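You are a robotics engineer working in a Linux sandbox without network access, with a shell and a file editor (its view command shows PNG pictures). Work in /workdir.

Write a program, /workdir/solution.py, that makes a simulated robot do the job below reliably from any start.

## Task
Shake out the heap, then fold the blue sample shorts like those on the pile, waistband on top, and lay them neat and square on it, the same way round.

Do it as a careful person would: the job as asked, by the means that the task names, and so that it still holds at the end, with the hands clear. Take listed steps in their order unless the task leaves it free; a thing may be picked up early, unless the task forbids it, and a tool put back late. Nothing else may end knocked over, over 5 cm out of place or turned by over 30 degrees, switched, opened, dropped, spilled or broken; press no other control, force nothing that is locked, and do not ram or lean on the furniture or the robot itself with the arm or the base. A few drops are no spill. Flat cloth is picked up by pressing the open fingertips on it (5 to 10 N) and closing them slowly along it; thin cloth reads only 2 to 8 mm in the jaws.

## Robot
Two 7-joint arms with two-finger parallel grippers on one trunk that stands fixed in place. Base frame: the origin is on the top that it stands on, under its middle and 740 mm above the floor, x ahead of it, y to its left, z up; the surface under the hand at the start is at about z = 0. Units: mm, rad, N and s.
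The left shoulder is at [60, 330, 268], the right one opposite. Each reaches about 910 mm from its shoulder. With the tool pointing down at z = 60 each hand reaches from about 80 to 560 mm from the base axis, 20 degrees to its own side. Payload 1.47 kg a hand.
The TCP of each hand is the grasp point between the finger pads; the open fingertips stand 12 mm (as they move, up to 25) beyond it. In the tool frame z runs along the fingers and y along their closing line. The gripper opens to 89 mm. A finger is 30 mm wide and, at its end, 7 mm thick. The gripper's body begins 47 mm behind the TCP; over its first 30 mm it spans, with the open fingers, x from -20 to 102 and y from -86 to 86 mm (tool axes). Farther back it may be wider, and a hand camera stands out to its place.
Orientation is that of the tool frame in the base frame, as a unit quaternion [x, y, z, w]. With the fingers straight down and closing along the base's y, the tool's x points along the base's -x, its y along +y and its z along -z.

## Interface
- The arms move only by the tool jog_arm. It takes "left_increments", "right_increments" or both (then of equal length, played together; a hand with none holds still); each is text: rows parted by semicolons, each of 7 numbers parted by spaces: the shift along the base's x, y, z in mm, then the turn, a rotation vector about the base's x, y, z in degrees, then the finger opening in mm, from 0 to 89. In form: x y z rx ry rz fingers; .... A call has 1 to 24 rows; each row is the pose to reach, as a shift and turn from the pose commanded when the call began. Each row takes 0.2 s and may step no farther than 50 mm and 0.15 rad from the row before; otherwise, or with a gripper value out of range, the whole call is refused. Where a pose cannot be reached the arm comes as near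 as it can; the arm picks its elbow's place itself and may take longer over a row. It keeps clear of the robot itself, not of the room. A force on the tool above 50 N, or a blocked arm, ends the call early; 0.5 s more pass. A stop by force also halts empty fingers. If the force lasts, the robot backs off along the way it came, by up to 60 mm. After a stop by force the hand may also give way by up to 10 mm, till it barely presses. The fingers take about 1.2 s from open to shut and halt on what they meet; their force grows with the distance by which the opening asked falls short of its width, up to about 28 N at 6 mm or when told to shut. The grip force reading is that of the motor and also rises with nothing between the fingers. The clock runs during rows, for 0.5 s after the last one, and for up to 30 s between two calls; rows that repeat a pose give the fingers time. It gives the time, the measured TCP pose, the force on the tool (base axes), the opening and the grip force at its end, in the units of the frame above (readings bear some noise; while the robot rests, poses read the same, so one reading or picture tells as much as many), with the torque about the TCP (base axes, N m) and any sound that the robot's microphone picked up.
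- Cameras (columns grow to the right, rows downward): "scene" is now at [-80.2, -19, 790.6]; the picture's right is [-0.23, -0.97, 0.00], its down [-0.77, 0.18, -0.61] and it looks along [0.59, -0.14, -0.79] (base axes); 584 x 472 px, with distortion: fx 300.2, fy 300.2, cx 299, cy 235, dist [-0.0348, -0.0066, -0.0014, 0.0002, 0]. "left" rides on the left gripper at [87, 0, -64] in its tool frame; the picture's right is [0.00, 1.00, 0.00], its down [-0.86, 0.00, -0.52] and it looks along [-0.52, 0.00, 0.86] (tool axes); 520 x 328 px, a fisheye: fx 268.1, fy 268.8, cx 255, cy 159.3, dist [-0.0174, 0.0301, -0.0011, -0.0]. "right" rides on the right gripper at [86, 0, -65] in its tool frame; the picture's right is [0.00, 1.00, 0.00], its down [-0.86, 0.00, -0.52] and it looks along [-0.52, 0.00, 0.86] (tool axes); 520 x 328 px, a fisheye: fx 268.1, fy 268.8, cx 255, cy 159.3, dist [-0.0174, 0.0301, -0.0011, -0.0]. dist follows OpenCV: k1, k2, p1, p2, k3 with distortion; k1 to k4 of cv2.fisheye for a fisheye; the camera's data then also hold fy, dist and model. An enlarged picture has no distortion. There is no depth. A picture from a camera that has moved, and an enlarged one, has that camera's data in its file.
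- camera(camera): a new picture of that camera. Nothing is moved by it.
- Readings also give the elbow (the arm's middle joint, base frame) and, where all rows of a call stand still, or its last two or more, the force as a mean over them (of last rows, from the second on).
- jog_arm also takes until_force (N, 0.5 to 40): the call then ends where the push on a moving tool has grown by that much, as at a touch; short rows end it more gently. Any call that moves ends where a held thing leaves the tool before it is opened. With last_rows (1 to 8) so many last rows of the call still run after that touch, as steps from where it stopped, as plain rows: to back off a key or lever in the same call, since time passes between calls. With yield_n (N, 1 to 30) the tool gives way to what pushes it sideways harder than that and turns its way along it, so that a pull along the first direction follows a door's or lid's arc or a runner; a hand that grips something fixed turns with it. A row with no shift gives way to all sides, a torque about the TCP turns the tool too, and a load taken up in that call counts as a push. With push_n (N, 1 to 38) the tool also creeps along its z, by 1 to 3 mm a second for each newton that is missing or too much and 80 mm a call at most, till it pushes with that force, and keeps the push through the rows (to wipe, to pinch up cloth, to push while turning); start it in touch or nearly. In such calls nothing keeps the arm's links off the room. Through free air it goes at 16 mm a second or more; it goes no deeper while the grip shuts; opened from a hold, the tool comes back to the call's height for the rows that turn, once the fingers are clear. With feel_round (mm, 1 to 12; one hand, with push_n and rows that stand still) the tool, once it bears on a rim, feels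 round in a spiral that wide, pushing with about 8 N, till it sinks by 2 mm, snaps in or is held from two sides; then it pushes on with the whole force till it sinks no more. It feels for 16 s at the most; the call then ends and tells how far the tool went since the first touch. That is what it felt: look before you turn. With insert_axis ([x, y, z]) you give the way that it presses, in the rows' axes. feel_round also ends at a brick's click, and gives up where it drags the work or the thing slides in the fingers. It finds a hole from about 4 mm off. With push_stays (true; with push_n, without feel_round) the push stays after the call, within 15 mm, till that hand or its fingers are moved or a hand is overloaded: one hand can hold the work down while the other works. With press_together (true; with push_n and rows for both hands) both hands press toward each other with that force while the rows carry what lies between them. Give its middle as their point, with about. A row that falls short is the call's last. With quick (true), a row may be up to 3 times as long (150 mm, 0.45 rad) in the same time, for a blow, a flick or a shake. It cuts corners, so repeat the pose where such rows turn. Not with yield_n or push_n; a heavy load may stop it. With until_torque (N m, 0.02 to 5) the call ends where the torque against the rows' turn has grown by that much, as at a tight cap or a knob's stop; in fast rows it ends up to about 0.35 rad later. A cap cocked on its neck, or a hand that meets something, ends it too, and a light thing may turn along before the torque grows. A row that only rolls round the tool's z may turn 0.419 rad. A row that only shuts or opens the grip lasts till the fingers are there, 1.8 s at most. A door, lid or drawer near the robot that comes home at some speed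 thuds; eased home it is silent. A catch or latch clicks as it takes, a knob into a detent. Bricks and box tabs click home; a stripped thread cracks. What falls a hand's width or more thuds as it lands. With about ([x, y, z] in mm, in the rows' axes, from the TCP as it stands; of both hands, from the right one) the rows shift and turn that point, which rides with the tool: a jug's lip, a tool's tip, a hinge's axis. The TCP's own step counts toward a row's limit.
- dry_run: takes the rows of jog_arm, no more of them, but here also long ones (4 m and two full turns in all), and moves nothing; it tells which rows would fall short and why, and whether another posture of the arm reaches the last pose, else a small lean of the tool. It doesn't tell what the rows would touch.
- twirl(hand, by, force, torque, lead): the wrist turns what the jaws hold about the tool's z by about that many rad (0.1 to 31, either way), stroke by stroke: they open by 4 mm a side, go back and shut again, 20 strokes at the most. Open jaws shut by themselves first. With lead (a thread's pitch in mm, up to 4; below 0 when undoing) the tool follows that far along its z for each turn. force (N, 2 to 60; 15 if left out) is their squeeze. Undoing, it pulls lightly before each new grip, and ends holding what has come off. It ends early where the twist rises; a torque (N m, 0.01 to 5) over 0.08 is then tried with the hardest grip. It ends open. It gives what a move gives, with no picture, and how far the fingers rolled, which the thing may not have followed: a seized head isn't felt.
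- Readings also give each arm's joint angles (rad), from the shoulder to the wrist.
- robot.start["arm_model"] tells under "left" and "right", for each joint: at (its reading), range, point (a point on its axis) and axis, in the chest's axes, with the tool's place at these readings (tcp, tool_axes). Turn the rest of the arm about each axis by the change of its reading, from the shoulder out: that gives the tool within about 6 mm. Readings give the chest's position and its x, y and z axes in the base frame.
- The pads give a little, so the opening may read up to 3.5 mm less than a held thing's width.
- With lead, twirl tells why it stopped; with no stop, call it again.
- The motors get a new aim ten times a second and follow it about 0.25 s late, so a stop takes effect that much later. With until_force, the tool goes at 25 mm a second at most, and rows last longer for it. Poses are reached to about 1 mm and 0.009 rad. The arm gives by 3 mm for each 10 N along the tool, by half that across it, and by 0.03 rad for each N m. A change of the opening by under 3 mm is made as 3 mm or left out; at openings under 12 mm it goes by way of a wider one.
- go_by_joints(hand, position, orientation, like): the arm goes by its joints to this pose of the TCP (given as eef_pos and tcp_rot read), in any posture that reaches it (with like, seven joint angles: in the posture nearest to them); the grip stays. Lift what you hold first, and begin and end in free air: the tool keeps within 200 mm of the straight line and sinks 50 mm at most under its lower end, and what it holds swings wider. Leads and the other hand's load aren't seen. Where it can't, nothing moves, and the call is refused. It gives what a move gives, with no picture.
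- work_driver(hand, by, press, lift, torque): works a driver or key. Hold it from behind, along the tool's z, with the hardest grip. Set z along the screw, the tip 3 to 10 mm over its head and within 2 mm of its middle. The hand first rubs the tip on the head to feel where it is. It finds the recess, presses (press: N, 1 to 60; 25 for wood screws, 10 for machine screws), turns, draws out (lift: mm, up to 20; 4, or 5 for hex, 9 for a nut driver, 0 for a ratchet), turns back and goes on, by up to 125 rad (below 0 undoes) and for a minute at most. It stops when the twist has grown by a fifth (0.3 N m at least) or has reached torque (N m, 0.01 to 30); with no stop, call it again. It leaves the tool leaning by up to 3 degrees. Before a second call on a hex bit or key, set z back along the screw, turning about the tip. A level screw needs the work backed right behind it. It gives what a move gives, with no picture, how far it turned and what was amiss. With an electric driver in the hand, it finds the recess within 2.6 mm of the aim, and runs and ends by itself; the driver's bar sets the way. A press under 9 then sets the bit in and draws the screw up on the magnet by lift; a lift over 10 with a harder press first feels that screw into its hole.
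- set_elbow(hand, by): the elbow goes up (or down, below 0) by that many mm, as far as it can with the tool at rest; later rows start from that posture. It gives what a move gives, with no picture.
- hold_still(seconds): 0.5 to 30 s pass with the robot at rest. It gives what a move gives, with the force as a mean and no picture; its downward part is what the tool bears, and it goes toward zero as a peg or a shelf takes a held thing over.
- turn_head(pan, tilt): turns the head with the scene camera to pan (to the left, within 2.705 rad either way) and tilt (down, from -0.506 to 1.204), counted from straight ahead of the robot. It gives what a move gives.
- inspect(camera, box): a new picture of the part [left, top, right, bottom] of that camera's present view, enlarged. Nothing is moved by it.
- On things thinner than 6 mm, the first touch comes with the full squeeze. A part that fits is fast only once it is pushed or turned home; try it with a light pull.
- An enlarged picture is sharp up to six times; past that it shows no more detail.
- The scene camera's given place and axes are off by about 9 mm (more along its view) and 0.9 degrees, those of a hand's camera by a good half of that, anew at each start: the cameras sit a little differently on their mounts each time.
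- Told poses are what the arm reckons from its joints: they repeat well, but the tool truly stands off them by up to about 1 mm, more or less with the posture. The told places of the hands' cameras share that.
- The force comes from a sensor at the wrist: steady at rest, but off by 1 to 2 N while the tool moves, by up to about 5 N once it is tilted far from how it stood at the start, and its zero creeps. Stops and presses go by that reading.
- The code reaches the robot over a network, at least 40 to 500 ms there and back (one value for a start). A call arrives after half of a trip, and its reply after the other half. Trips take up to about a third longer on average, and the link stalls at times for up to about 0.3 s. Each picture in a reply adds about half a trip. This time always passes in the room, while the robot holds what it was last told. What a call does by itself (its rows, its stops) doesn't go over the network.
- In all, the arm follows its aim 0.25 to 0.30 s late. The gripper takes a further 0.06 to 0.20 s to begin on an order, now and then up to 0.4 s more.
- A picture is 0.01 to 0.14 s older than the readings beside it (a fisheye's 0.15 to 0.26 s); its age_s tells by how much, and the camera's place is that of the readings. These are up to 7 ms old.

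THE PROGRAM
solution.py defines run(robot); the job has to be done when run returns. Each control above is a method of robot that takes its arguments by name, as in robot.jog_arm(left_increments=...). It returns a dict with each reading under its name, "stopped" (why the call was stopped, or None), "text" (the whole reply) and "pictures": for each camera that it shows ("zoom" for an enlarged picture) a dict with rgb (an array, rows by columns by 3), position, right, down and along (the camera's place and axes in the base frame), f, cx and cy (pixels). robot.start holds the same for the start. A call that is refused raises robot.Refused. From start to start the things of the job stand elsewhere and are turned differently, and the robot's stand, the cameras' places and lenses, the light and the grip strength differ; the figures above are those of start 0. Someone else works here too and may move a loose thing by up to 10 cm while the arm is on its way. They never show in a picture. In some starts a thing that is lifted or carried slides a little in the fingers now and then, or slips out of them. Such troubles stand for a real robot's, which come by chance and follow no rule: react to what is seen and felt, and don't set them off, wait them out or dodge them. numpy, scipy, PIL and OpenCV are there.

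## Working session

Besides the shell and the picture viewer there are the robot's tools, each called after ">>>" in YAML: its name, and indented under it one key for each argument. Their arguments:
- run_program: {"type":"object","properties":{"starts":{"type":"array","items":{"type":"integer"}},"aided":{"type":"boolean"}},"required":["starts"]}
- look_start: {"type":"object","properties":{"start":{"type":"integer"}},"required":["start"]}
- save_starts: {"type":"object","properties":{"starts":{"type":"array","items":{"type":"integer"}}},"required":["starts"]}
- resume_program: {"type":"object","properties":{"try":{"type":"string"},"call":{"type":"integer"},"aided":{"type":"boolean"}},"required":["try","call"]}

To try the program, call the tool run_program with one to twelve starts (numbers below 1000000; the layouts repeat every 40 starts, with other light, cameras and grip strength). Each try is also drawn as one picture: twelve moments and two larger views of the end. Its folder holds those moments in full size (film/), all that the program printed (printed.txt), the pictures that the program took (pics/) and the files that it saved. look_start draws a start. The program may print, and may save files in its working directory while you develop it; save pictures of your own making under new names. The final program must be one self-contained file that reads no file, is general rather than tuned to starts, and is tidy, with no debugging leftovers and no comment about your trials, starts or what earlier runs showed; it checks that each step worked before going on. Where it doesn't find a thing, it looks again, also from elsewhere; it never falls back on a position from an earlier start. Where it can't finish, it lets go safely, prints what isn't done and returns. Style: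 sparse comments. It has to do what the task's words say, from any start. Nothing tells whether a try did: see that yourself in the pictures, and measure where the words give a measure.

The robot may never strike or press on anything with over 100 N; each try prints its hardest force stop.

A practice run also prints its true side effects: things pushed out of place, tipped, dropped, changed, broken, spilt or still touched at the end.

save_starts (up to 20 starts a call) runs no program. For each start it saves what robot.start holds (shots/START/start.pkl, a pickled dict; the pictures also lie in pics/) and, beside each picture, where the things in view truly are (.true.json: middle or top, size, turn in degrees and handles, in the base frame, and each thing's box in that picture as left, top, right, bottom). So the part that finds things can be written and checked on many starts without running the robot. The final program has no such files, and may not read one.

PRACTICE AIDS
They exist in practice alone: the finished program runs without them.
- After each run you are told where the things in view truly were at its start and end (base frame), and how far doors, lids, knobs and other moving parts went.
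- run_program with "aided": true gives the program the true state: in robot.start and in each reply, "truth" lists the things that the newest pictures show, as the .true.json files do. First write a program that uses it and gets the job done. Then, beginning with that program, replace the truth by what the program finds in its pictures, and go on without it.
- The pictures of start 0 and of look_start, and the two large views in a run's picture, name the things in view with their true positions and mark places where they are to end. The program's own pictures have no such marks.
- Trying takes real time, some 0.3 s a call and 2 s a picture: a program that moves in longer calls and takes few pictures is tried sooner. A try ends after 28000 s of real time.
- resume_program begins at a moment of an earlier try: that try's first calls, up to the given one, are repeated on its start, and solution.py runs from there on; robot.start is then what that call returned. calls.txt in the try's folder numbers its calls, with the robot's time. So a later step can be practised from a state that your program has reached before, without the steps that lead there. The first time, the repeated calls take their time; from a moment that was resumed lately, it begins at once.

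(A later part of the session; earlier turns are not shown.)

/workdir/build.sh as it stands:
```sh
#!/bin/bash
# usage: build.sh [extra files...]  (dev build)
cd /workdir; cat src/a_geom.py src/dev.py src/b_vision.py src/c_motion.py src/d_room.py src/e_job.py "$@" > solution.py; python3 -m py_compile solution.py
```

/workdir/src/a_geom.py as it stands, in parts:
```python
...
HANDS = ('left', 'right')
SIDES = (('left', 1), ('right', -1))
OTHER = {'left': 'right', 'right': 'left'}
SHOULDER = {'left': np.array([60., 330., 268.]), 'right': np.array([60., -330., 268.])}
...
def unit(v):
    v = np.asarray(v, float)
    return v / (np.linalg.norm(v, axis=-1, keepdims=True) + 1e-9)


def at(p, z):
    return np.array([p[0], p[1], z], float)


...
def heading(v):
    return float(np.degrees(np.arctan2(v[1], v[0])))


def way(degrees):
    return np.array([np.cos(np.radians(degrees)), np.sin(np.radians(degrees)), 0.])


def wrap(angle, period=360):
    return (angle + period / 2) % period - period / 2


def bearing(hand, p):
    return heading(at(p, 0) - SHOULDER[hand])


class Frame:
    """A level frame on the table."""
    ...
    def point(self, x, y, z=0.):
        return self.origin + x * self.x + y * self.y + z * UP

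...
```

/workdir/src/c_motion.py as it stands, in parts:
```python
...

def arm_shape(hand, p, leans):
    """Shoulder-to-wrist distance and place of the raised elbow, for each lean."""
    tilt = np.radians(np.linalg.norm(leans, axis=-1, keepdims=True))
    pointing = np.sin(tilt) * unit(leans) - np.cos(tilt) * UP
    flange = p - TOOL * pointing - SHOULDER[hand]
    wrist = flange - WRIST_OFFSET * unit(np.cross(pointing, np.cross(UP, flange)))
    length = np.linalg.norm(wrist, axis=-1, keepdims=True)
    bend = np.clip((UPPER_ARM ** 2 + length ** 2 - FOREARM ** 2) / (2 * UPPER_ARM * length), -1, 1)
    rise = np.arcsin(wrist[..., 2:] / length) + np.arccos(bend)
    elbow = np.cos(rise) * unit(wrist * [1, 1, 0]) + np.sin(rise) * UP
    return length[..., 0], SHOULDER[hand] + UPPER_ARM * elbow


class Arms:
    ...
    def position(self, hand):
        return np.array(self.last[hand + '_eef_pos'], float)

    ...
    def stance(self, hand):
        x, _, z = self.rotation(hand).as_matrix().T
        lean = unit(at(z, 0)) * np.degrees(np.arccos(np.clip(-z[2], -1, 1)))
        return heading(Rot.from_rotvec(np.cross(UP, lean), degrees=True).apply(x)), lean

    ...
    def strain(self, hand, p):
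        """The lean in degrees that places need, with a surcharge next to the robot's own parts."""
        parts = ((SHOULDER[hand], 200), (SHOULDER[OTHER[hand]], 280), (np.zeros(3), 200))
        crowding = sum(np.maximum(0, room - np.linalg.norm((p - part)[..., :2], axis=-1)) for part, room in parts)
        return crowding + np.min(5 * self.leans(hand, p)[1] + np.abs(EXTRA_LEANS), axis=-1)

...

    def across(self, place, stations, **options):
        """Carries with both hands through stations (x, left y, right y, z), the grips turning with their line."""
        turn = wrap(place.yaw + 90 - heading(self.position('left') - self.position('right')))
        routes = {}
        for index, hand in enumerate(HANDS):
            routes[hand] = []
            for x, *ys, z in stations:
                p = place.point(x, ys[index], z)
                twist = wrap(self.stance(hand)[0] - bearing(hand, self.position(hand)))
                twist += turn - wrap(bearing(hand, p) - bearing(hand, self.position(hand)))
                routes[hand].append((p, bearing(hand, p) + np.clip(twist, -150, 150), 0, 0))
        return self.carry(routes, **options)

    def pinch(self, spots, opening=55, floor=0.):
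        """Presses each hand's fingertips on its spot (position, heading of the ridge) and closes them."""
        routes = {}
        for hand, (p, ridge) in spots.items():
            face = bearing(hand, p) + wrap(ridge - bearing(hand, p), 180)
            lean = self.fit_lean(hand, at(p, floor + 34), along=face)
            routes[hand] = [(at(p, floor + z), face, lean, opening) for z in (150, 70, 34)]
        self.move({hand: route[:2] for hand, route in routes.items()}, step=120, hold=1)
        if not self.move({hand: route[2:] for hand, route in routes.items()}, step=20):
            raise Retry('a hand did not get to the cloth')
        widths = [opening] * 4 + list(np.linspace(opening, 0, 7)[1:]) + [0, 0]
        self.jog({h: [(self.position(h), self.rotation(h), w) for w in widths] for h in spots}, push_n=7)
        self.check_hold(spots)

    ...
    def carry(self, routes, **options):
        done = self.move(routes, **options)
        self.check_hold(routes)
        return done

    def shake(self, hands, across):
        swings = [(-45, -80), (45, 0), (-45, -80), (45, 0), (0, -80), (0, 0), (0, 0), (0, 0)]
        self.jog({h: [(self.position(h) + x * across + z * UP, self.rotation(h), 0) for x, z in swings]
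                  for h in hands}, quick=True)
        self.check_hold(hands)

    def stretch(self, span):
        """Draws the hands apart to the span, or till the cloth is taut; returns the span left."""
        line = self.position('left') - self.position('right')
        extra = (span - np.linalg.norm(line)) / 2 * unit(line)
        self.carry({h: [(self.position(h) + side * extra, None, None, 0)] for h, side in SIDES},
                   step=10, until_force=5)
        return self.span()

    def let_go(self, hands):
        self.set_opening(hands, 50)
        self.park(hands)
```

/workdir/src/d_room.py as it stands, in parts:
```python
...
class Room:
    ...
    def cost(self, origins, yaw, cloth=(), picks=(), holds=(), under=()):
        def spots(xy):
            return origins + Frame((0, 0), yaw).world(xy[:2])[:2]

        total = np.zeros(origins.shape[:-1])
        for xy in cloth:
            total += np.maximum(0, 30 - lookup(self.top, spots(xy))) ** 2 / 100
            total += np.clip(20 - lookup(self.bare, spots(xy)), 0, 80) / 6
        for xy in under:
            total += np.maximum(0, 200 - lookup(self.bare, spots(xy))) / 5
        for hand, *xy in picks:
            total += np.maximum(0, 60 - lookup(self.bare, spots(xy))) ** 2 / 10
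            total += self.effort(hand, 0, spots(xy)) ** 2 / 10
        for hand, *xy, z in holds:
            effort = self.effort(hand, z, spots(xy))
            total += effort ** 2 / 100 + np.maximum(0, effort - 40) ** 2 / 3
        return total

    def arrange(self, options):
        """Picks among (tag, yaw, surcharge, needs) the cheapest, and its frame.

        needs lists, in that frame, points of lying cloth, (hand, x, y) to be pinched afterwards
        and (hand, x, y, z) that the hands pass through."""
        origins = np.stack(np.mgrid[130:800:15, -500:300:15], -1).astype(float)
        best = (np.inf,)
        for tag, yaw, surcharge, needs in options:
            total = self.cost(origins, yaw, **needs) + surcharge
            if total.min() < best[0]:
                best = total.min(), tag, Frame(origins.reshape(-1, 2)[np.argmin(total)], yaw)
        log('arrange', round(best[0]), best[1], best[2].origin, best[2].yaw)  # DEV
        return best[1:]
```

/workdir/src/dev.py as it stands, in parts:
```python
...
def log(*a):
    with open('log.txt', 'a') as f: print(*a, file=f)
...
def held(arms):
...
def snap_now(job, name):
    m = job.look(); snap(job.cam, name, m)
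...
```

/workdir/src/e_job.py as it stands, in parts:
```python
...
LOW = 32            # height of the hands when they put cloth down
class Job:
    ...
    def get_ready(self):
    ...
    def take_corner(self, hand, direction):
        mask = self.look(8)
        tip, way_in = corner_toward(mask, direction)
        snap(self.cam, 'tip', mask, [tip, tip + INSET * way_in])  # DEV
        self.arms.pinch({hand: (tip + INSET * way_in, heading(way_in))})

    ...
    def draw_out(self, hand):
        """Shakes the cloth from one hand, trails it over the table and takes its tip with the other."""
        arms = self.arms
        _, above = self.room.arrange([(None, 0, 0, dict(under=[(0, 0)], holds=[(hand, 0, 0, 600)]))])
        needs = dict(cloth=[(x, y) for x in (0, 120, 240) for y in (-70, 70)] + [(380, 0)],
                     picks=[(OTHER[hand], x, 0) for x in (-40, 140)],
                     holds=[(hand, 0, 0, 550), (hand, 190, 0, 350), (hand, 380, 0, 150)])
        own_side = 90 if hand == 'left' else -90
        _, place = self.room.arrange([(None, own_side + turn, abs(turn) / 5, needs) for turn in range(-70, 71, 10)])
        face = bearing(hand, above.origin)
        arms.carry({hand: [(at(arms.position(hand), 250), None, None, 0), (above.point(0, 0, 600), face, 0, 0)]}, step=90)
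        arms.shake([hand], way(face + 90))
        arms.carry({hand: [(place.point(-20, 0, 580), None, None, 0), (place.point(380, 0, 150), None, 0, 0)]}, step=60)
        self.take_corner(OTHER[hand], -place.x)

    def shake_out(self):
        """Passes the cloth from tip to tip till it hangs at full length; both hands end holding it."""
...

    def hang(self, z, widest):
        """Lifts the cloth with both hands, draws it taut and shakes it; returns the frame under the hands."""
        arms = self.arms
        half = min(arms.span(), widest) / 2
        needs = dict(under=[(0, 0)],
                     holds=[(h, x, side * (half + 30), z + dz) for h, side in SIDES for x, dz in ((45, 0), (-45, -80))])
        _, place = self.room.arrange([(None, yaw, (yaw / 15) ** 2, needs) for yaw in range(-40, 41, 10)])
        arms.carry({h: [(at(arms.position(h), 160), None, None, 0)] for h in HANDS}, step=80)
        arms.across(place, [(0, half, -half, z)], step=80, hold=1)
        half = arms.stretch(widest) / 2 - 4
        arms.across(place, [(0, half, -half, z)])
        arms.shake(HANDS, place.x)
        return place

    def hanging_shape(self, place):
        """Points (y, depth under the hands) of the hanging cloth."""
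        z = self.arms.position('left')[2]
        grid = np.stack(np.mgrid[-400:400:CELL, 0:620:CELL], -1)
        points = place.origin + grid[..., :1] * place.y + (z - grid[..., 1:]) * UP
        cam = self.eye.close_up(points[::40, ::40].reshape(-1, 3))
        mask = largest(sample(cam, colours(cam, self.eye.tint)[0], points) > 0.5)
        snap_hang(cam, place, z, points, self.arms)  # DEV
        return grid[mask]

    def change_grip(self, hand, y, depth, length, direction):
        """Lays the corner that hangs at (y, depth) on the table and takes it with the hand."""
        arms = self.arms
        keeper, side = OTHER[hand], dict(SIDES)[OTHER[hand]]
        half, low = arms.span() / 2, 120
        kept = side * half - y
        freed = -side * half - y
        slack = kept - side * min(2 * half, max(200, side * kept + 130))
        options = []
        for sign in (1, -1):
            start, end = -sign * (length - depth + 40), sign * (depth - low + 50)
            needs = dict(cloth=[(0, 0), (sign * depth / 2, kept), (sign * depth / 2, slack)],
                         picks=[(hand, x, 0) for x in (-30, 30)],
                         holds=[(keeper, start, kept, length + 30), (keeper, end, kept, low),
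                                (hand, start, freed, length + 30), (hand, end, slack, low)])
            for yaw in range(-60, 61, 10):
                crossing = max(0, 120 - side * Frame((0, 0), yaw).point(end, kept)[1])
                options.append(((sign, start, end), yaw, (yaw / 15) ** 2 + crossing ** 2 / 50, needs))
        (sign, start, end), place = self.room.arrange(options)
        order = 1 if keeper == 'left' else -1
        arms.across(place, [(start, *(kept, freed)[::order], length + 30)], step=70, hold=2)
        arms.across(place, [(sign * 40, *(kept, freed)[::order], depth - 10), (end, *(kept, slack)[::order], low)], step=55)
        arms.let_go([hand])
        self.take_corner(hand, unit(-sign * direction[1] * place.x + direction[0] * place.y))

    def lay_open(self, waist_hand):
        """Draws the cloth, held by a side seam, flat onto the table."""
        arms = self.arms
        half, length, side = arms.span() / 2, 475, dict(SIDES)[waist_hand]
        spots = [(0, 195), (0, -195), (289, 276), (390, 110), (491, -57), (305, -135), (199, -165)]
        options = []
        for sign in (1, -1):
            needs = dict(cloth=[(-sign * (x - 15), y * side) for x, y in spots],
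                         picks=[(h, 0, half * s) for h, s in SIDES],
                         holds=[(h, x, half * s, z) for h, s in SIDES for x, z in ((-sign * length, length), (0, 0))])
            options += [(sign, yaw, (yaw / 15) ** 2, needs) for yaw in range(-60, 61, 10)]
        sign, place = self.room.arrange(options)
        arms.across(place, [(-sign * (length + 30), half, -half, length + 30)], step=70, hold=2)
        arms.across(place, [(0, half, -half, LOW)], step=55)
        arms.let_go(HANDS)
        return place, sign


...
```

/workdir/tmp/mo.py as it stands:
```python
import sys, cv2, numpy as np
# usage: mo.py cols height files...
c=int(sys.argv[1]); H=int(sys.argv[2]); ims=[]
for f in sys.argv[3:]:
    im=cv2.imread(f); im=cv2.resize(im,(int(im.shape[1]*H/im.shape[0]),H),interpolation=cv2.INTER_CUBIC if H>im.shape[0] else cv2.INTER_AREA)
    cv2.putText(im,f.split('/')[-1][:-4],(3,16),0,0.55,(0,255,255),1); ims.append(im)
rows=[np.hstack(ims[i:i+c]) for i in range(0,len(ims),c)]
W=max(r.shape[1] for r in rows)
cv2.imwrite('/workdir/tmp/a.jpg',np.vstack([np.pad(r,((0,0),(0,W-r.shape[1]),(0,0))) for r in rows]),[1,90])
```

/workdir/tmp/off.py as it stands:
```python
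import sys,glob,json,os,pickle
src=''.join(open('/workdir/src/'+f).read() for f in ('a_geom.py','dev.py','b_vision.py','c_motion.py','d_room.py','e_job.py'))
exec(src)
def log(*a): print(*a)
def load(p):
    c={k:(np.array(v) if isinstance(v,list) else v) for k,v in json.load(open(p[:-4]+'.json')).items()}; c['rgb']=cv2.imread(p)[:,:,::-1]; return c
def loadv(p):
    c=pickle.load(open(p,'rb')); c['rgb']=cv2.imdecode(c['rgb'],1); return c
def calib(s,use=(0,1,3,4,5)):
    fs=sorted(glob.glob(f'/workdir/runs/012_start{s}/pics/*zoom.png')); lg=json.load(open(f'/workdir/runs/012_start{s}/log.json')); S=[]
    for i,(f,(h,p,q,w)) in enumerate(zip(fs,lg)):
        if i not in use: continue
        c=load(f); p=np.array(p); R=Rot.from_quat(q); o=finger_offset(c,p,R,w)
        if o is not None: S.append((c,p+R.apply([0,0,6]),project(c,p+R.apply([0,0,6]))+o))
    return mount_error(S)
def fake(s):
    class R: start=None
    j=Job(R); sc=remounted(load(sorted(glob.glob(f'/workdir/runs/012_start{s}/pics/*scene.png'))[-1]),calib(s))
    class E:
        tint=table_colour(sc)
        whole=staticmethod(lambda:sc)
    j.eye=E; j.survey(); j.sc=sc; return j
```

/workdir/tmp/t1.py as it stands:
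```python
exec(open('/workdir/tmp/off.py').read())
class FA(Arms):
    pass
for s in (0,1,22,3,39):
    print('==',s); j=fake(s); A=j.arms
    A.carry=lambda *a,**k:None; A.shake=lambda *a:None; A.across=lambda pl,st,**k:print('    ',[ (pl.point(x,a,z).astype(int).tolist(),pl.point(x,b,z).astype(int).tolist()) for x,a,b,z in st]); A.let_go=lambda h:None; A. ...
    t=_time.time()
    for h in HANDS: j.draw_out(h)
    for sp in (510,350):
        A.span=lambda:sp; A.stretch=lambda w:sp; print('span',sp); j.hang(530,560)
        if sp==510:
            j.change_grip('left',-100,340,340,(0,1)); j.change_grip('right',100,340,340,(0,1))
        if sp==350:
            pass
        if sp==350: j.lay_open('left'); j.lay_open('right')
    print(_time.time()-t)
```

```bash
cd /workdir; python3 - <<'EOF'
p='src/c_motion.py'; s=open(p).read()
s=s.replace("        return crowding + np.min","        crowding += np.maximum(0, 160 - p[..., 0])\n        return crowding + np.min")
open(p,'w').write(s)
p='src/d_room.py'; s=open(p).read()
s=s.replace("np.mgrid[130:800:15, -500:300:15]","np.mgrid[130:800:15, -500:130:15]")
open(p,'w').write(s)
p='src/e_job.py'; s=open(p).read()
a=s.index("    def lay_open")
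s=s[:a]+'''    def lay_flat(self):
        arms = self.arms
        half, length = arms.span() / 2, 385
        options = []
        for sign in (1, -1):
            needs = dict(cloth=[(-sign * x, y * side) for x, y in ((100, 150), (200, 190), (320, 190), (320, 55))
                                for side in (1, -1)],
                         picks=[(h, 0, half * side) for h, side in SIDES],
                         holds=[(h, x, half * side, z) for h, side in SIDES
                                for x, z in ((-sign * (length - 30), length), (0, 0))])
            options += [(sign, yaw, (yaw / 15) ** 2, needs) for yaw in range(-60, 61, 10)]
        sign, place = self.room.arrange(options)
        arms.across(place, [(-sign * (length - 10), half, -half, length + 20)], step=70, hold=2)
        arms.across(place, [(0, half, -half, LOW)], step=55)
        arms.let_go(HANDS)
        return place, sign


def run(robot):
    job = Job(robot)
    job.get_ready()
    arms = job.arms
    for attempt in range(2):
        try:
            job.shake_out()
            for _ in range(4):
                place = job.hang(530, 560)
                shape = job.hanging_shape(place)
                span, length = arms.span(), shape[:, 1].max()
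                lowest = shape[shape[:, 1] > length - 10].mean(0)
                kinds = held(arms)
                log('hang', 'span', span, 'length', length, 'lowest', lowest, 'area', len(shape) * 4, kinds)
                if kinds == 'WW':
                    job.lay_flat()
                    snap_now(job, 'flat')
                    return
                if 'W' in kinds and span < 440:
                    keeper, side = SIDES[kinds.index('W')]
                    job.change_grip(OTHER[keeper], side * (span / 2 + 40), 270, min(length, 470), (side * 0.93, 0.36))
                else:
                    job.change_grip('right' if lowest[0] > 0 else 'left', *lowest, length, (0, 1))
            return
        except Retry as e:
            log('RETRY', e)
            arms.let_go(HANDS)
'''
open(p,'w').write(s)
EOF
./build.sh
sed -i "s/if sp==350: j.lay_open('left'); j.lay_open('right')/if sp==260: j.lay_flat()/; s/for sp in (510,350)/for sp in (350,260)/; s/^            pass/            j.change_grip('left',-215,270,470,(0,1)); j.change_grip('right',215,270,470,(0,1))/" tmp/t1.py
python3 tmp/t1.py | grep -v "^     \[(\[[-0-9, ]*530" | cut -c1-150 | grep -v "^table\|None"
```

```text
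== 0
span 350
arrange 14 (1, -240, 200) [ 310. -155.    0.] -50.0
     [([454, 279, 500], [186, 54, 500])]
     [([634, 65, 260], [366, -159, 260]), ([622, -153, 120], [469, -282, 120])]
arrange 30 (1, -240, 200) [475. -35.   0.] 40.0
     [([316, -219, 500], [541, -488, 500])]
     [([531, -39, 260], [756, -308, 260]), ([653, 62, 120], [782, -90, 120])]
span 260
arrange 14 -1 [ 325. -230.    0.] 30.0
     [([584, 70, 405], [714, -155, 405])]
     [([260, -117, 32], [390, -342, 32])]
0.6317903995513916
== 1
span 350
arrange 14 (1, -240, 200) [ 325. -125.    0.] -50.0
     [([469, 309, 500], [201, 84, 500])]
     [([649, 95, 260], [381, -129, 260]), ([637, -123, 120], [484, -252, 120])]
arrange 26 (1, -240, 200) [430.  40.   0.] 50.0
     [([306, -169, 500], [574, -394, 500])]
     [([486, 44, 260], [754, -180, 260]), ([589, 167, 120], [742, 38, 120])]
span 260
arrange 11 -1 [ 340. -215.    0.] 30.0
     [([599, 85, 405], [729, -140, 405])]
     [([275, -102, 32], [405, -327, 32])]
0.609081506729126
== 22
span 350
arrange 28 (1, -240, 200) [ 265. -125.    0.] -60.0
     [([482, 277, 500], [179, 102, 500])]
     [([622, 35, 260], [319, -139, 260]), ([572, -178, 120], [399, -278, 120])]
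arrange 211 (-1, 240, -200) [475. -50.   0.] -60.0
     [([560, -277, 500], [257, -452, 500])]
     [([420, -35, 260], [117, -210, 260]), ([340, 103, 120], [167, 3, 120])]
span 260
arrange 89 1 [505.  40.   0.] 0.0
     [([130, 170, 405], [130, -90, 405])]
     [([505, 170, 32], [505, -90, 32])]
0.6327958106994629
== 3
span 350
arrange 29 (1, -240, 200) [ 265. -125.    0.] -60.0
     [([482, 277, 500], [179, 102, 500])]
     [([622, 35, 260], [319, -139, 260]), ([572, -178, 120], [399, -278, 120])]
arrange 129 (-1, 240, -200) [490.  10.   0.] -60.0
     [([575, -217, 500], [272, -392, 500])]
     [([435, 24, 260], [132, -150, 260]), ([355, 163, 120], [182, 63, 120])]
span 260
arrange 62 1 [505.  10.   0.] 0.0
     [([130, 140, 405], [130, -120, 405])]
     [([505, 140, 32], [505, -120, 32])]
0.6198723316192627
== 39
span 350
arrange 19 (1, -240, 200) [ 340. -200.    0.] -50.0
     [([484, 234, 500], [216, 9, 500])]
     [([664, 20, 260], [396, -204, 260]), ([652, -198, 120], [499, -327, 120])]
arrange 32 (1, -240, 200) [475. -50.   0.] 40.0
     [([316, -234, 500], [541, -503, 500])]
     [([531, -54, 260], [756, -323, 260]), ([653, 47, 120], [782, -105, 120])]
span 260
arrange 34 -1 [ 415. -275.    0.] 50.0
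     [([556, 95, 405], [755, -71, 405])]
     [([315, -191, 32], [514, -358, 32])]
0.5952842235565186
```

```bash
cd /workdir; python3 - <<'EOF'
p='src/c_motion.py'; s=open(p).read()
a=s.index("    def across"); b=s.index("    def pinch")
s=s[:a]+'''    def across(self, place, stations, **options):
        """Carries with both hands through stations {hand: (x, y, z)}, the grips turning with their line."""
        line = heading(self.position('left') - self.position('right'))
        routes = {hand: [] for hand in HANDS}
        for station in stations:
            points = {hand: place.point(*station[hand]) for hand in HANDS}
            turn = wrap(heading(points['left'] - points['right']) - line)
            for hand, p in points.items():
                before, after = bearing(hand, self.position(hand)), bearing(hand, p)
                twist = wrap(self.stance(hand)[0] - before) + turn - wrap(after - before)
                routes[hand].append((p, after + np.clip(twist, -150, 150), 0, 0))
        return self.carry(routes, **options)

'''+s[b:]
s=s.replace("def arm_shape(",'''def level(x, span, z):
    return {hand: (x, side * span / 2, z) for hand, side in SIDES}


def arm_shape(''')
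s=s.replace("parts = ((SHOULDER[hand], 200), (SHOULDER[OTHER[hand]], 280), (np.zeros(3), 200))","parts = ((SHOULDER[hand], 190 - p[..., 2] / 15), (SHOULDER[OTHER[hand]], 280), (np.zeros(3), 190))")
open(p,'w').write(s)
p='src/d_room.py'; s=open(p).read()
s=s.replace('''        for hand, *xy, z in holds:
            effort = self.effort(hand, z, spots(xy))
            total += effort ** 2 / 100 + np.maximum(0, effort - 40) ** 2 / 3
''','''        for station in holds:
            for hand, (*xy, z) in station.items():
                effort = self.effort(hand, z, spots(xy))
                total += effort ** 2 / 100 + np.maximum(0, effort - 40) ** 2 / 3
''').replace("and (hand, x, y, z) that the hands pass through","and stations {hand: (x, y, z)} that the hands pass through")
open(p,'w').write(s)
p='src/e_job.py'; s=open(p).read()
s=s.replace("holds=[(hand, 0, 0, 600)]","holds=[{hand: (0, 0, 600)}]")
s=s.replace("holds=[(hand, 0, 0, 550), (hand, 190, 0, 350), (hand, 380, 0, 150)])","holds=[{hand: p} for p in ((0, 0, 550), (190, 0, 350), (380, 0, 150))])")
a=s.index("    def hang("); b=s.index("    def hanging_shape")
s=s[:a]+'''    def hang(self, z, widest):
        """Lifts the cloth with both hands, draws it taut and shakes it; returns the frame under the hands."""
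        arms = self.arms
        span = min(arms.span(), widest)
        needs = dict(under=[(0, 0)], holds=[level(45, span + 60, z), level(-45, span + 60, z - 80)])
        _, place = self.room.arrange([(None, yaw, (yaw / 15) ** 2, needs) for yaw in range(-40, 41, 10)])
        arms.carry({h: [(at(arms.position(h), 160), None, None, 0)] for h in HANDS}, step=80)
        arms.across(place, [level(0, span, z)], step=80, hold=1)
        arms.across(place, [level(0, arms.stretch(widest) - 8, z)])
        arms.shake(HANDS, place.x)
        return place

'''+s[b:]
a=s.index("    def change_grip"); b=s.index("def run(")
s=s[:a]+'''    def change_grip(self, hand, offset, depth, tilt=0., outward=0.):
        """Lays the corner that hangs offset from the other hand on the table and takes it with this one."""
        arms = self.arms
        keeper, side = OTHER[hand], dict(SIDES)[OTHER[hand]]
        width, rise = arms.span() * way(tilt)[:2]
        kept, low = side * offset, 110
        options = []
        for sign in (1, -1):
            end = sign * (depth - low + 50)
            stations = [{keeper: (-sign * 50, kept, depth + 50), hand: (-sign * 50, kept - side * width, depth + 50 + rise)},
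                        {keeper: (sign * 80, kept, depth - 60), hand: (sign * 80, kept - side * width, depth - 60 + rise)},
                        {keeper: (end, kept, low), hand: (end, kept - side * 290, low)}]
            needs = dict(cloth=[(0, 0), (end / 2, kept), (end / 2, kept - side * 290)],
                         picks=[(hand, x, 0) for x in (-30, 30)], holds=stations)
            for yaw in range(-60, 61, 10):
                crossing = max(0, 120 - side * Frame((0, 0), yaw).point(end, kept)[1])
                options.append(((sign, stations), yaw, (yaw / 15) ** 2 + crossing ** 2 / 50, needs))
        (sign, stations), place = self.room.arrange(options)
        arms.across(place, stations[:1], step=70, hold=2)
        arms.across(place, stations[1:], step=55)
        arms.let_go([hand])
        self.take_corner(hand, unit(-sign * place.x + outward * side * place.y))

    def lay_flat(self):
        arms = self.arms
        span, length = arms.span(), 385
        options = []
        for sign in (1, -1):
            stations = [level(-sign * (length - 10), span, length + 20), level(0, span, LOW)]
            needs = dict(cloth=[(-sign * x, y * side) for x, y in ((100, 150), (200, 190), (320, 190), (320, 55))
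                                for side in (1, -1)],
                         picks=[(h, 0, side * span / 2) for h, side in SIDES], holds=stations)
            options += [((sign, stations), yaw, (yaw / 15) ** 2, needs) for yaw in range(-60, 61, 10)]
        (sign, stations), place = self.room.arrange(options)
        arms.across(place, stations[:1], step=70, hold=2)
        arms.across(place, stations[1:], step=55)
        arms.let_go(HANDS)
        return place, sign


def run(robot):
    job = Job(robot)
    job.get_ready()
    arms = job.arms
    for attempt in range(2):
        try:
            job.shake_out()
            for _ in range(4):
                place = job.hang(530, 560)
                shape = job.hanging_shape(place)
                span, length = arms.span(), shape[:, 1].max()
                lowest = shape[shape[:, 1] > length - 10].mean(0)
                kinds = held(arms)
                log('hang', 'span', span, 'length', length, 'lowest', lowest, 'area', len(shape) * 4, kinds)
                if kinds == 'WW':
                    job.lay_flat()
                    snap_now(job, 'flat')
                    return
                if 'W' in kinds and span < 440:
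                    job.change_grip(HANDS[1 - kinds.index('W')], 70, 270, tilt=30, outward=1.3)
                else:
                    job.change_grip('right' if lowest[0] > 0 else 'left', span / 2 - abs(lowest[0]), min(length, 350))
            return
        except Retry as e:
            log('RETRY', e)
            arms.let_go(HANDS)
'''
open(p,'w').write(s)
EOF
./build.sh
cat > tmp/t1.py <<'EOF'
exec(open('/workdir/tmp/off.py').read())
for s in (0,1,22,3,39):
    print('==',s); j=fake(s); A=j.arms
    A.carry=lambda *a,**k:None; A.shake=lambda *a:None; A.across=lambda pl,st,**k:print('    ',[[pl.point(*x[h]).astype(int).tolist() for h in HANDS] for x in st[-1:]]); A.let_go=lambda h:None; A.position=lambda h:np.array([400,0,0.]); j.take_corner=lambda *a:None
    A.span=lambda:350
    for h in HANDS: j.change_grip(h,70,270,30)
    A.span=lambda:260; j.lay_flat()
EOF
python3 tmp/t1.py | sed 's/(\(-\?1\), \[.*\])/\1/' | cut -c1-150 | grep -v "^table\|None"
```

```text
== 0
arrange 4 -1 [ 580. -110.    0.] 20.0
     [[[547, 126, 495], [650, -158, 320]]]
     [[[307, 24, 110], [406, -247, 110]]]
arrange 2 1 [445. -50.   0.] 20.0
     [[[374, -1, 320], [477, -286, 495]]]
     [[[618, 87, 110], [717, -184, 110]]]
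arrange 15 -1 [ 325. -230.    0.] 30.0
     [[[584, 70, 405], [714, -155, 405]]]
     [[[260, -117, 32], [390, -342, 32]]]
== 1
arrange 5 -1 [610. -20.   0.] 20.0
     [[[577, 216, 495], [680, -68, 320]]]
     [[[337, 114, 110], [436, -157, 110]]]
arrange 2 1 [445.  25.   0.] 20.0
     [[[374, 73, 320], [477, -211, 495]]]
     [[[618, 162, 110], [717, -109, 110]]]
arrange 16 -1 [ 340. -215.    0.] 30.0
     [[[599, 85, 405], [729, -140, 405]]]
     [[[275, -102, 32], [405, -327, 32]]]
== 22
arrange 2 1 [355. -80.   0.] -20.0
     [[[387, 156, 495], [284, -128, 320]]]
     [[[627, 54, 110], [528, -217, 110]]]
arrange 2 1 [ 340. -125.    0.] 20.0
     [[[269, -76, 320], [372, -361, 495]]]
     [[[513, 12, 110], [612, -259, 110]]]
arrange 140 1 [520.  -5.   0.] 0.0
     [[[145, 125, 405], [145, -135, 405]]]
     [[[520, 125, 32], [520, -135, 32]]]
== 3
arrange 2 1 [340. -80.   0.] -20.0
     [[[372, 156, 495], [269, -128, 320]]]
     [[[612, 54, 110], [513, -217, 110]]]
arrange 2 1 [ 340. -140.    0.] 20.0
     [[[269, -91, 320], [372, -376, 495]]]
     [[[513, -2, 110], [612, -274, 110]]]
arrange 89 1 [505.  -5.   0.] 0.0
     [[[130, 125, 405], [130, -135, 405]]]
     [[[505, 125, 32], [505, -135, 32]]]
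== 39
arrange 9 -1 [550. -20.   0.] 10.0
     [[[558, 218, 495], [611, -80, 320]]]
     [[[304, 160, 110], [355, -125, 110]]]
arrange 2 1 [ 445. -125.    0.] 20.0
     [[[374, -76, 320], [477, -361, 495]]]
     [[[618, 12, 110], [717, -259, 110]]]
arrange 36 -1 [ 415. -275.    0.] 50.0
     [[[556, 95, 405], [755, -71, 405]]]
     [[[315, -191, 32], [514, -358, 32]]]
```

>>> run_program:
  starts: [0,1,5,13,22,39,3,25]
  aided: true

```text
start 0: the program ran to its end; ended at 187 s after 90 calls; force stops 0; side effects: sample on the floor; picture: runs/014_start0/film.png
truly, at the start (base frame, mm): blue sample shorts middle [486.0, -188.0, 32.0], its own corners (two of the hem, then the upper outer ends) [[429.0, -188.0, 1.0], [538.0, -258.0, 2.0], [548.0, -199.0, 2.0], [459.0, -96.0, 1.0]], the middle of its top edge [565.0, -115.0, 4.0], 23% lying open; folded shorts middle [239.0, 113.0, 30.0], turned 153.0 degrees; folded shorts middle [242.0, 105.0, 14.0], turned 151.0 degrees; sample board middle [241.0, 107.0, 3.0], turned 152.0 degrees; graded nest leaflet middle [541.0, -827.0, 120.0], turned 135.0 degrees
truly, at the end (base frame, mm): blue sample shorts middle [835.0, -160.0, -716.0], its own corners (two of the hem, then the upper outer ends) [[951.0, -62.0, -731.0], [721.0, -264.0, -738.0], [881.0, -185.0, -738.0], [762.0, -50.0, -730.0]], the middle of its top edge [809.0, -128.0, -739.0], 26% lying open

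start 1: the program ran to its end; ended at 256 s after 117 calls; force stops 0; side effects: none; picture: runs/014_start1/film.png
truly, at the start (base frame, mm): blue sample shorts middle [524.0, -144.0, 28.0], its own corners (two of the hem, then the upper outer ends) [[550.0, -163.0, 1.0], [476.0, -102.0, 1.0], [492.0, -101.0, 15.0], [528.0, -96.0, 1.0]], the middle of its top edge [455.0, -100.0, 41.0], 24% lying open; folded shorts middle [234.0, 145.0, 30.0], turned 150.0 degrees; folded shorts middle [236.0, 137.0, 14.0], turned 148.0 degrees; sample board middle [236.0, 139.0, 3.0], turned 149.0 degrees; graded nest leaflet middle [578.0, -790.0, 120.0], turned 135.0 degrees
truly, at the end (base frame, mm): blue sample shorts middle [483.0, -13.0, 19.0], its own corners (two of the hem, then the upper outer ends) [[433.0, -203.0, 3.0], [448.0, 271.0, 10.0], [452.0, 39.0, 1.0], [481.0, -212.0, 3.0]], the middle of its top edge [410.0, -83.0, 4.0], 36% lying open

start 5: the program ran to its end; ended at 219 s after 110 calls; force stops 0; side effects: none; picture: runs/014_start5/film.png
truly, at the start (base frame, mm): blue sample shorts middle [522.0, -134.0, 32.0], its own corners (two of the hem, then the upper outer ends) [[579.0, -134.0, 1.0], [469.0, -64.0, 2.0], [460.0, -123.0, 2.0], [548.0, -226.0, 1.0]], the middle of its top edge [443.0, -207.0, 4.0], 23% lying open; folded shorts middle [288.0, 97.0, 30.0], turned 146.0 degrees; folded shorts middle [290.0, 89.0, 14.0], turned 143.0 degrees; sample board middle [290.0, 90.0, 3.0], turned 145.0 degrees; graded nest leaflet middle [578.0, -791.0, 120.0], turned 135.0 degrees
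truly, at the end (base frame, mm): blue sample shorts middle [351.0, -31.0, 25.0], its own corners (two of the hem, then the upper outer ends) [[560.0, 107.0, 1.0], [262.0, 185.0, 49.0], [278.0, -55.0, 23.0], [411.0, -75.0, 38.0]], the middle of its top edge [326.0, -104.0, 29.0], 47% lying open; folded shorts middle [288.0, 97.0, 30.0], turned 146.0 degrees; folded shorts middle [290.0, 88.0, 14.0], turned 143.0 degrees; sample board middle [290.0, 90.0, 3.0], turned 145.0 degrees

start 13: the program ran to its end; ended at 262 s after 117 calls; force stops 0; side effects: none; picture: runs/014_start13/film.png
truly, at the start (base frame, mm): blue sample shorts middle [319.0, -173.0, 28.0], its own corners (two of the hem, then the upper outer ends) [[323.0, -205.0, 1.0], [315.0, -109.0, 1.0], [326.0, -119.0, 15.0], [355.0, -142.0, 1.0]], the middle of its top edge [301.0, -93.0, 41.0], 24% lying open; folded shorts middle [325.0, 274.0, 30.0], turned 73.0 degrees; folded shorts middle [318.0, 270.0, 14.0], turned 70.0 degrees; sample board middle [319.0, 271.0, 3.0], turned 71.0 degrees
truly, at the end (base frame, mm): blue sample shorts middle [468.0, 72.0, 26.0], its own corners (two of the hem, then the upper outer ends) [[404.0, 81.0, 6.0], [458.0, -158.0, 2.0], [522.0, 117.0, 8.0], [453.0, 271.0, 16.0]], the middle of its top edge [524.0, 168.0, 1.0], 28% lying open; folded shorts middle [324.0, 275.0, 30.0], turned 73.0 degrees; folded shorts middle [317.0, 270.0, 14.0], turned 70.0 degrees; sample board middle [319.0, 271.0, 3.0], turned 71.0 degrees

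start 22: the program ran to its end; ended at 157 s after 72 calls; force stops 1, the hardest at 50 N; side effects: none; picture: runs/014_start22/film.png
truly, at the start (base frame, mm): blue sample shorts middle [325.0, -163.0, 32.0], its own corners (two of the hem, then the upper outer ends) [[365.0, -204.0, 1.0], [337.0, -77.0, 2.0], [288.0, -112.0, 2.0], [278.0, -248.0, 1.0]], the middle of its top edge [217.0, -160.0, 4.0], 23% lying open; folded shorts middle [316.0, 148.0, 30.0], turned 105.0 degrees; folded shorts middle [312.0, 140.0, 14.0], turned 102.0 degrees; sample board middle [313.0, 142.0, 3.0], turned 104.0 degrees
truly, at the end (base frame, mm): blue sample shorts middle [480.0, -5.0, 24.0], its own corners (two of the hem, then the upper outer ends) [[435.0, -169.0, 3.0], [378.0, -34.0, 1.0], [506.0, 13.0, 10.0], [518.0, 148.0, 15.0]], the middle of its top edge [519.0, 126.0, 12.0], 30% lying open

start 39: the program ran to its end; ended at 268 s after 117 calls; force stops 0; side effects: none; picture: runs/014_start39/film.png
truly, at the start (base frame, mm): blue sample shorts middle [484.0, -177.0, 28.0], its own corners (two of the hem, then the upper outer ends) [[458.0, -157.0, 1.0], [532.0, -219.0, 1.0], [517.0, -219.0, 15.0], [480.0, -225.0, 1.0]], the middle of its top edge [553.0, -220.0, 41.0], 24% lying open; folded shorts middle [301.0, 83.0, 30.0], turned 131.0 degrees; folded shorts middle [301.0, 75.0, 14.0], turned 129.0 degrees; sample board middle [301.0, 77.0, 3.0], turned 130.0 degrees; graded nest leaflet middle [543.0, -826.0, 120.0], turned 135.0 degrees
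truly, at the end (base frame, mm): blue sample shorts middle [518.0, 53.0, 18.0], its own corners (two of the hem, then the upper outer ends) [[500.0, 46.0, 38.0], [412.0, -135.0, 23.0], [569.0, 162.0, -34.0], [601.0, -48.0, 17.0]], the middle of its top edge [613.0, 85.0, -35.0], 27% lying open

start 3: the program ran to its end; ended at 136 s after 60 calls; force stops 0; side effects: sample on the floor; picture: runs/014_start3/film.png
truly, at the start (base frame, mm): blue sample shorts middle [311.0, -177.0, 32.0], its own corners (two of the hem, then the upper outer ends) [[271.0, -136.0, 1.0], [299.0, -263.0, 2.0], [348.0, -228.0, 2.0], [358.0, -92.0, 1.0]], the middle of its top edge [419.0, -180.0, 4.0], 23% lying open; folded shorts middle [306.0, 154.0, 30.0], turned 82.0 degrees; folded shorts middle [299.0, 148.0, 14.0], turned 80.0 degrees; sample board middle [301.0, 149.0, 3.0], turned 81.0 degrees
truly, at the end (base frame, mm): blue sample shorts middle [669.0, -241.0, -726.0], its own corners (two of the hem, then the upper outer ends) [[566.0, -53.0, -738.0], [706.0, -210.0, -739.0], [772.0, -460.0, -729.0], [556.0, -328.0, -720.0]], the middle of its top edge [661.0, -400.0, -734.0], 49% lying open

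start 25: the program ran to its end; ended at 192 s after 96 calls; force stops 0; side effects: none; picture: runs/014_start25/film.png
truly, at the start (base frame, mm): blue sample shorts middle [484.0, -178.0, 28.0], its own corners (two of the hem, then the upper outer ends) [[457.0, -158.0, 1.0], [531.0, -220.0, 1.0], [516.0, -220.0, 15.0], [480.0, -225.0, 1.0]], the middle of its top edge [552.0, -221.0, 41.0], 24% lying open; folded shorts middle [217.0, 174.0, 30.0], turned 132.0 degrees; folded shorts middle [217.0, 166.0, 14.0], turned 129.0 degrees; graded nest leaflet middle [541.0, -827.0, 120.0], turned 135.0 degrees; sample board middle [217.0, 168.0, 3.0], turned 131.0 degrees
truly, at the end (base frame, mm): blue sample shorts middle [392.0, -19.0, 20.0], its own corners (two of the hem, then the upper outer ends) [[518.0, 166.0, -14.0], [392.0, 111.0, 20.0], [379.0, -264.0, 16.0], [463.0, -28.0, 3.0]], the middle of its top edge [393.0, -169.0, 1.0], 33% lying open; folded shorts middle [217.0, 174.0, 30.0], turned 132.0 degrees; folded shorts middle [217.0, 166.0, 14.0], turned 129.0 degrees; sample board middle [217.0, 168.0, 3.0], turned 131.0 degrees
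```

```bash
cd /workdir; for s in 0 1 5 13 22 39 3 25; do echo "== $s"; grep -E "^(length|hang|RETRY)|leant|stopped|reach" runs/014_start$s/log.txt | cut -c1-170; tail -2 runs/014_start$s/log.txt | grep -o "[0-9]*s$"; done; python3 tmp/mo.py 7 280 runs/014_start1/v*.jpg runs/014_start5/v*.jpg
```

```text
== 0
length 263.71236224341095 -H
length 260.377668013215 H-
length 277.0610402059445 -H
length 427.39272338213715 HH
length 394.83685238336096 HH
RETRY the heap does not come apart
length 474.3196179792693 HH
hang span 549.9623623485519 length 372.0 lowest [-39. 367.] area 113300 HH
RETRY the shorts are not in view
1016s
1016s
== 1
length 267.9230299918243 HW
length 240.14768372815922 H-
length 279.1259751438407 -W
length 270.05025458236474 HW
length 326.7676085538467 H-
RETRY the heap does not come apart
length 211.810410509021 -H
length 255.41898911396547 W-
length 265.43113984610017 -H
length 302.0244029875732 HH
length 430.2371555316904 HW
RETRY the heap does not come apart
1350s
1350s
== 5
length 201.6908029633478 -W
length 274.76886650419476 --
length 287.6628929841317 -W
length 314.0381187053572 HW
length 483.87026153711906 HH
    ['the right forearm leant on something, up to 42 N', 'stopped in row 6 (right hand): the arm was blocked (forearm on something outside); the commanded pose is now the
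    ['the right forearm leant on something, up to 35 N', 'stopped in row 1 (right hand): the arm was blocked (forearm on something outside); the commanded pose is now the
hang span 545.7876876588551 length 362.0 lowest [ 23. 357.] area 99580 HH
    ['the right forearm leant on something, up to 32 N', 'stopped in row 1 (right hand): the arm was blocked (forearm on something outside); the commanded pose is now the
    ['the right forearm leant on something, up to 15 N']
    ["stopped in row 4 (left hand): the force on the tool changed by as much as was asked; the commanded pose now lies on the row's line, as far along as the tool got"]
hang span 411.83789286562745 length 214.0 lowest [-99. 208.] area 59696 H-
    ["stopped in row 5 (right hand): the force on the tool changed by as much as was asked; the commanded pose now lies on the row's line, as far along as the tool got"]
hang span 314.87815103623814 length 450.0 lowest [-84. 445.] area 82584 H-
    ['left hand out of reach, approached as far as the arm can: row 5 (row 5: the arm would meet the other arm; short by 93.0 mm and 0.035 rad)']
    ['left hand out of reach, approached as far as the arm can: row 1 (row 1: the arm would meet the other arm; short by 20.0 mm and 0.0 rad)']
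RETRY a hand did not get to the cloth
    ['right hand out of reach, approached as far as the arm can: row 1 (row 1: the arm would meet the other arm; short by 79.0 mm and 0.157 rad)']
    ['left hand out of reach, approached as far as the arm can: row 1 (row 1: the arm would meet the other arm; short by 52.0 mm and 0.209 rad)']
    ['left hand out of reach, approached as far as the arm can: row 1 (row 1: the arm would meet the other arm; short by 20.0 mm and 0.07 rad)']
RETRY a hand did not get to the cloth
    ['right hand out of reach, approached as far as the arm can: row 1 (row 1: the arm would meet the other arm; short by 79.0 mm and 0.157 rad)']
1210s
== 13
length 258.2229463080305 -W
length 280.30620756594027 -W
length 301.36263869298733 -W
length 288.52388116064157 -W
length 321.1139828783543 --
RETRY the heap does not come apart
length 284.56665300066345 -H
length 312.91124939829183 WH
length 336.7122510393704 WH
length 450.2720733067952 WH
length 355.7652034699291 WH
RETRY the heap does not come apart
1368s
1368s
== 22
RETRY the cloth is not in the fingers
    ['stopped in row 7 (right hand): the force on the tool passed its limit at 50 N (the readings are from after the stop) (hand on the other arm); the commanded pose is 
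length 188.25740357287413 --
length 266.6394944489657 W-
length 307.922084300558 -H
length 237.18983958002923 WH
length 267.9666583737611 WH
RETRY the heap does not come apart
947s
947s
== 39
length 249.41012409282826 -H
length 263.53694238189837 --
length 298.5569627391061 --
length 237.0251041556569 H-
length 289.380320685426 HH
RETRY the heap does not come apart
length 244.87523353740778 -H
length 291.7361136369647 -W
length 277.1915943891517 -W
length 232.7230542941545 WW
length 269.1673828679842 WH
RETRY the heap does not come apart
1418s
1418s
== 3
length 394.24207030706407 WH
length 289.4786002453377 H-
length 446.83291060529547 HW
    ["stopped in row 7 (right hand): the force on the tool changed by as much as was asked; the commanded pose now lies on the row's line, as far along as the tool got"]
hang span 537.6262642393878 length 394.0 lowest [-161.  388.] area 94620 HW
RETRY the shorts are not in view
RETRY the shorts are not in view
715s
715s
== 25
length 277.7165641440928 -W
length 341.5511821089191 HW
length 482.8318237233333 HW
length 375.87569753842826 HW
length 466.0707027908963 HW
    ["stopped in row 6 (left hand): the force on the tool changed by as much as was asked; the commanded pose now lies on the row's line, as far along as the tool got"]
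hang span 536.2602539812176 length 354.0 lowest [-121.  349.] area 92192 HW
    ["stopped in row 5 (left hand): the force on the tool changed by as much as was asked; the commanded pose now lies on the row's line, as far along as the tool got"]
hang span 393.844842545894 length 412.0 lowest [ 57. 406.] area 109556 -W
    ['left hand out of reach, approached as far as the arm can: row 5 (row 5: the arm would meet the other arm; short by 6.0 mm and 0.0 rad)']
    ['left hand out of reach, approached as far as the arm can: row 1 (row 1: the arm would meet the other arm; short by 20.0 mm and 0.017 rad)']
RETRY a hand did not get to the cloth
    ['right hand out of reach, approached as far as the arm can: row 1 (row 1: the arm would meet the other arm; short by 83.0 mm and 0.209 rad)']
    ['left hand out of reach, approached as far as the arm can: row 1 (row 1: the arm would meet the other arm; short by 42.0 mm and 0.297 rad)']
    ['left hand out of reach, approached as far as the arm can: row 1 (row 1: the arm would meet the other arm; short by 19.0 mm and 0.105 rad)']
RETRY a hand did not get to the cloth
    ['right hand out of reach, approached as far as the arm can: row 1 (row 1: the arm would meet the other arm; short by 82.0 mm and 0.209 rad)']
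1011s
```

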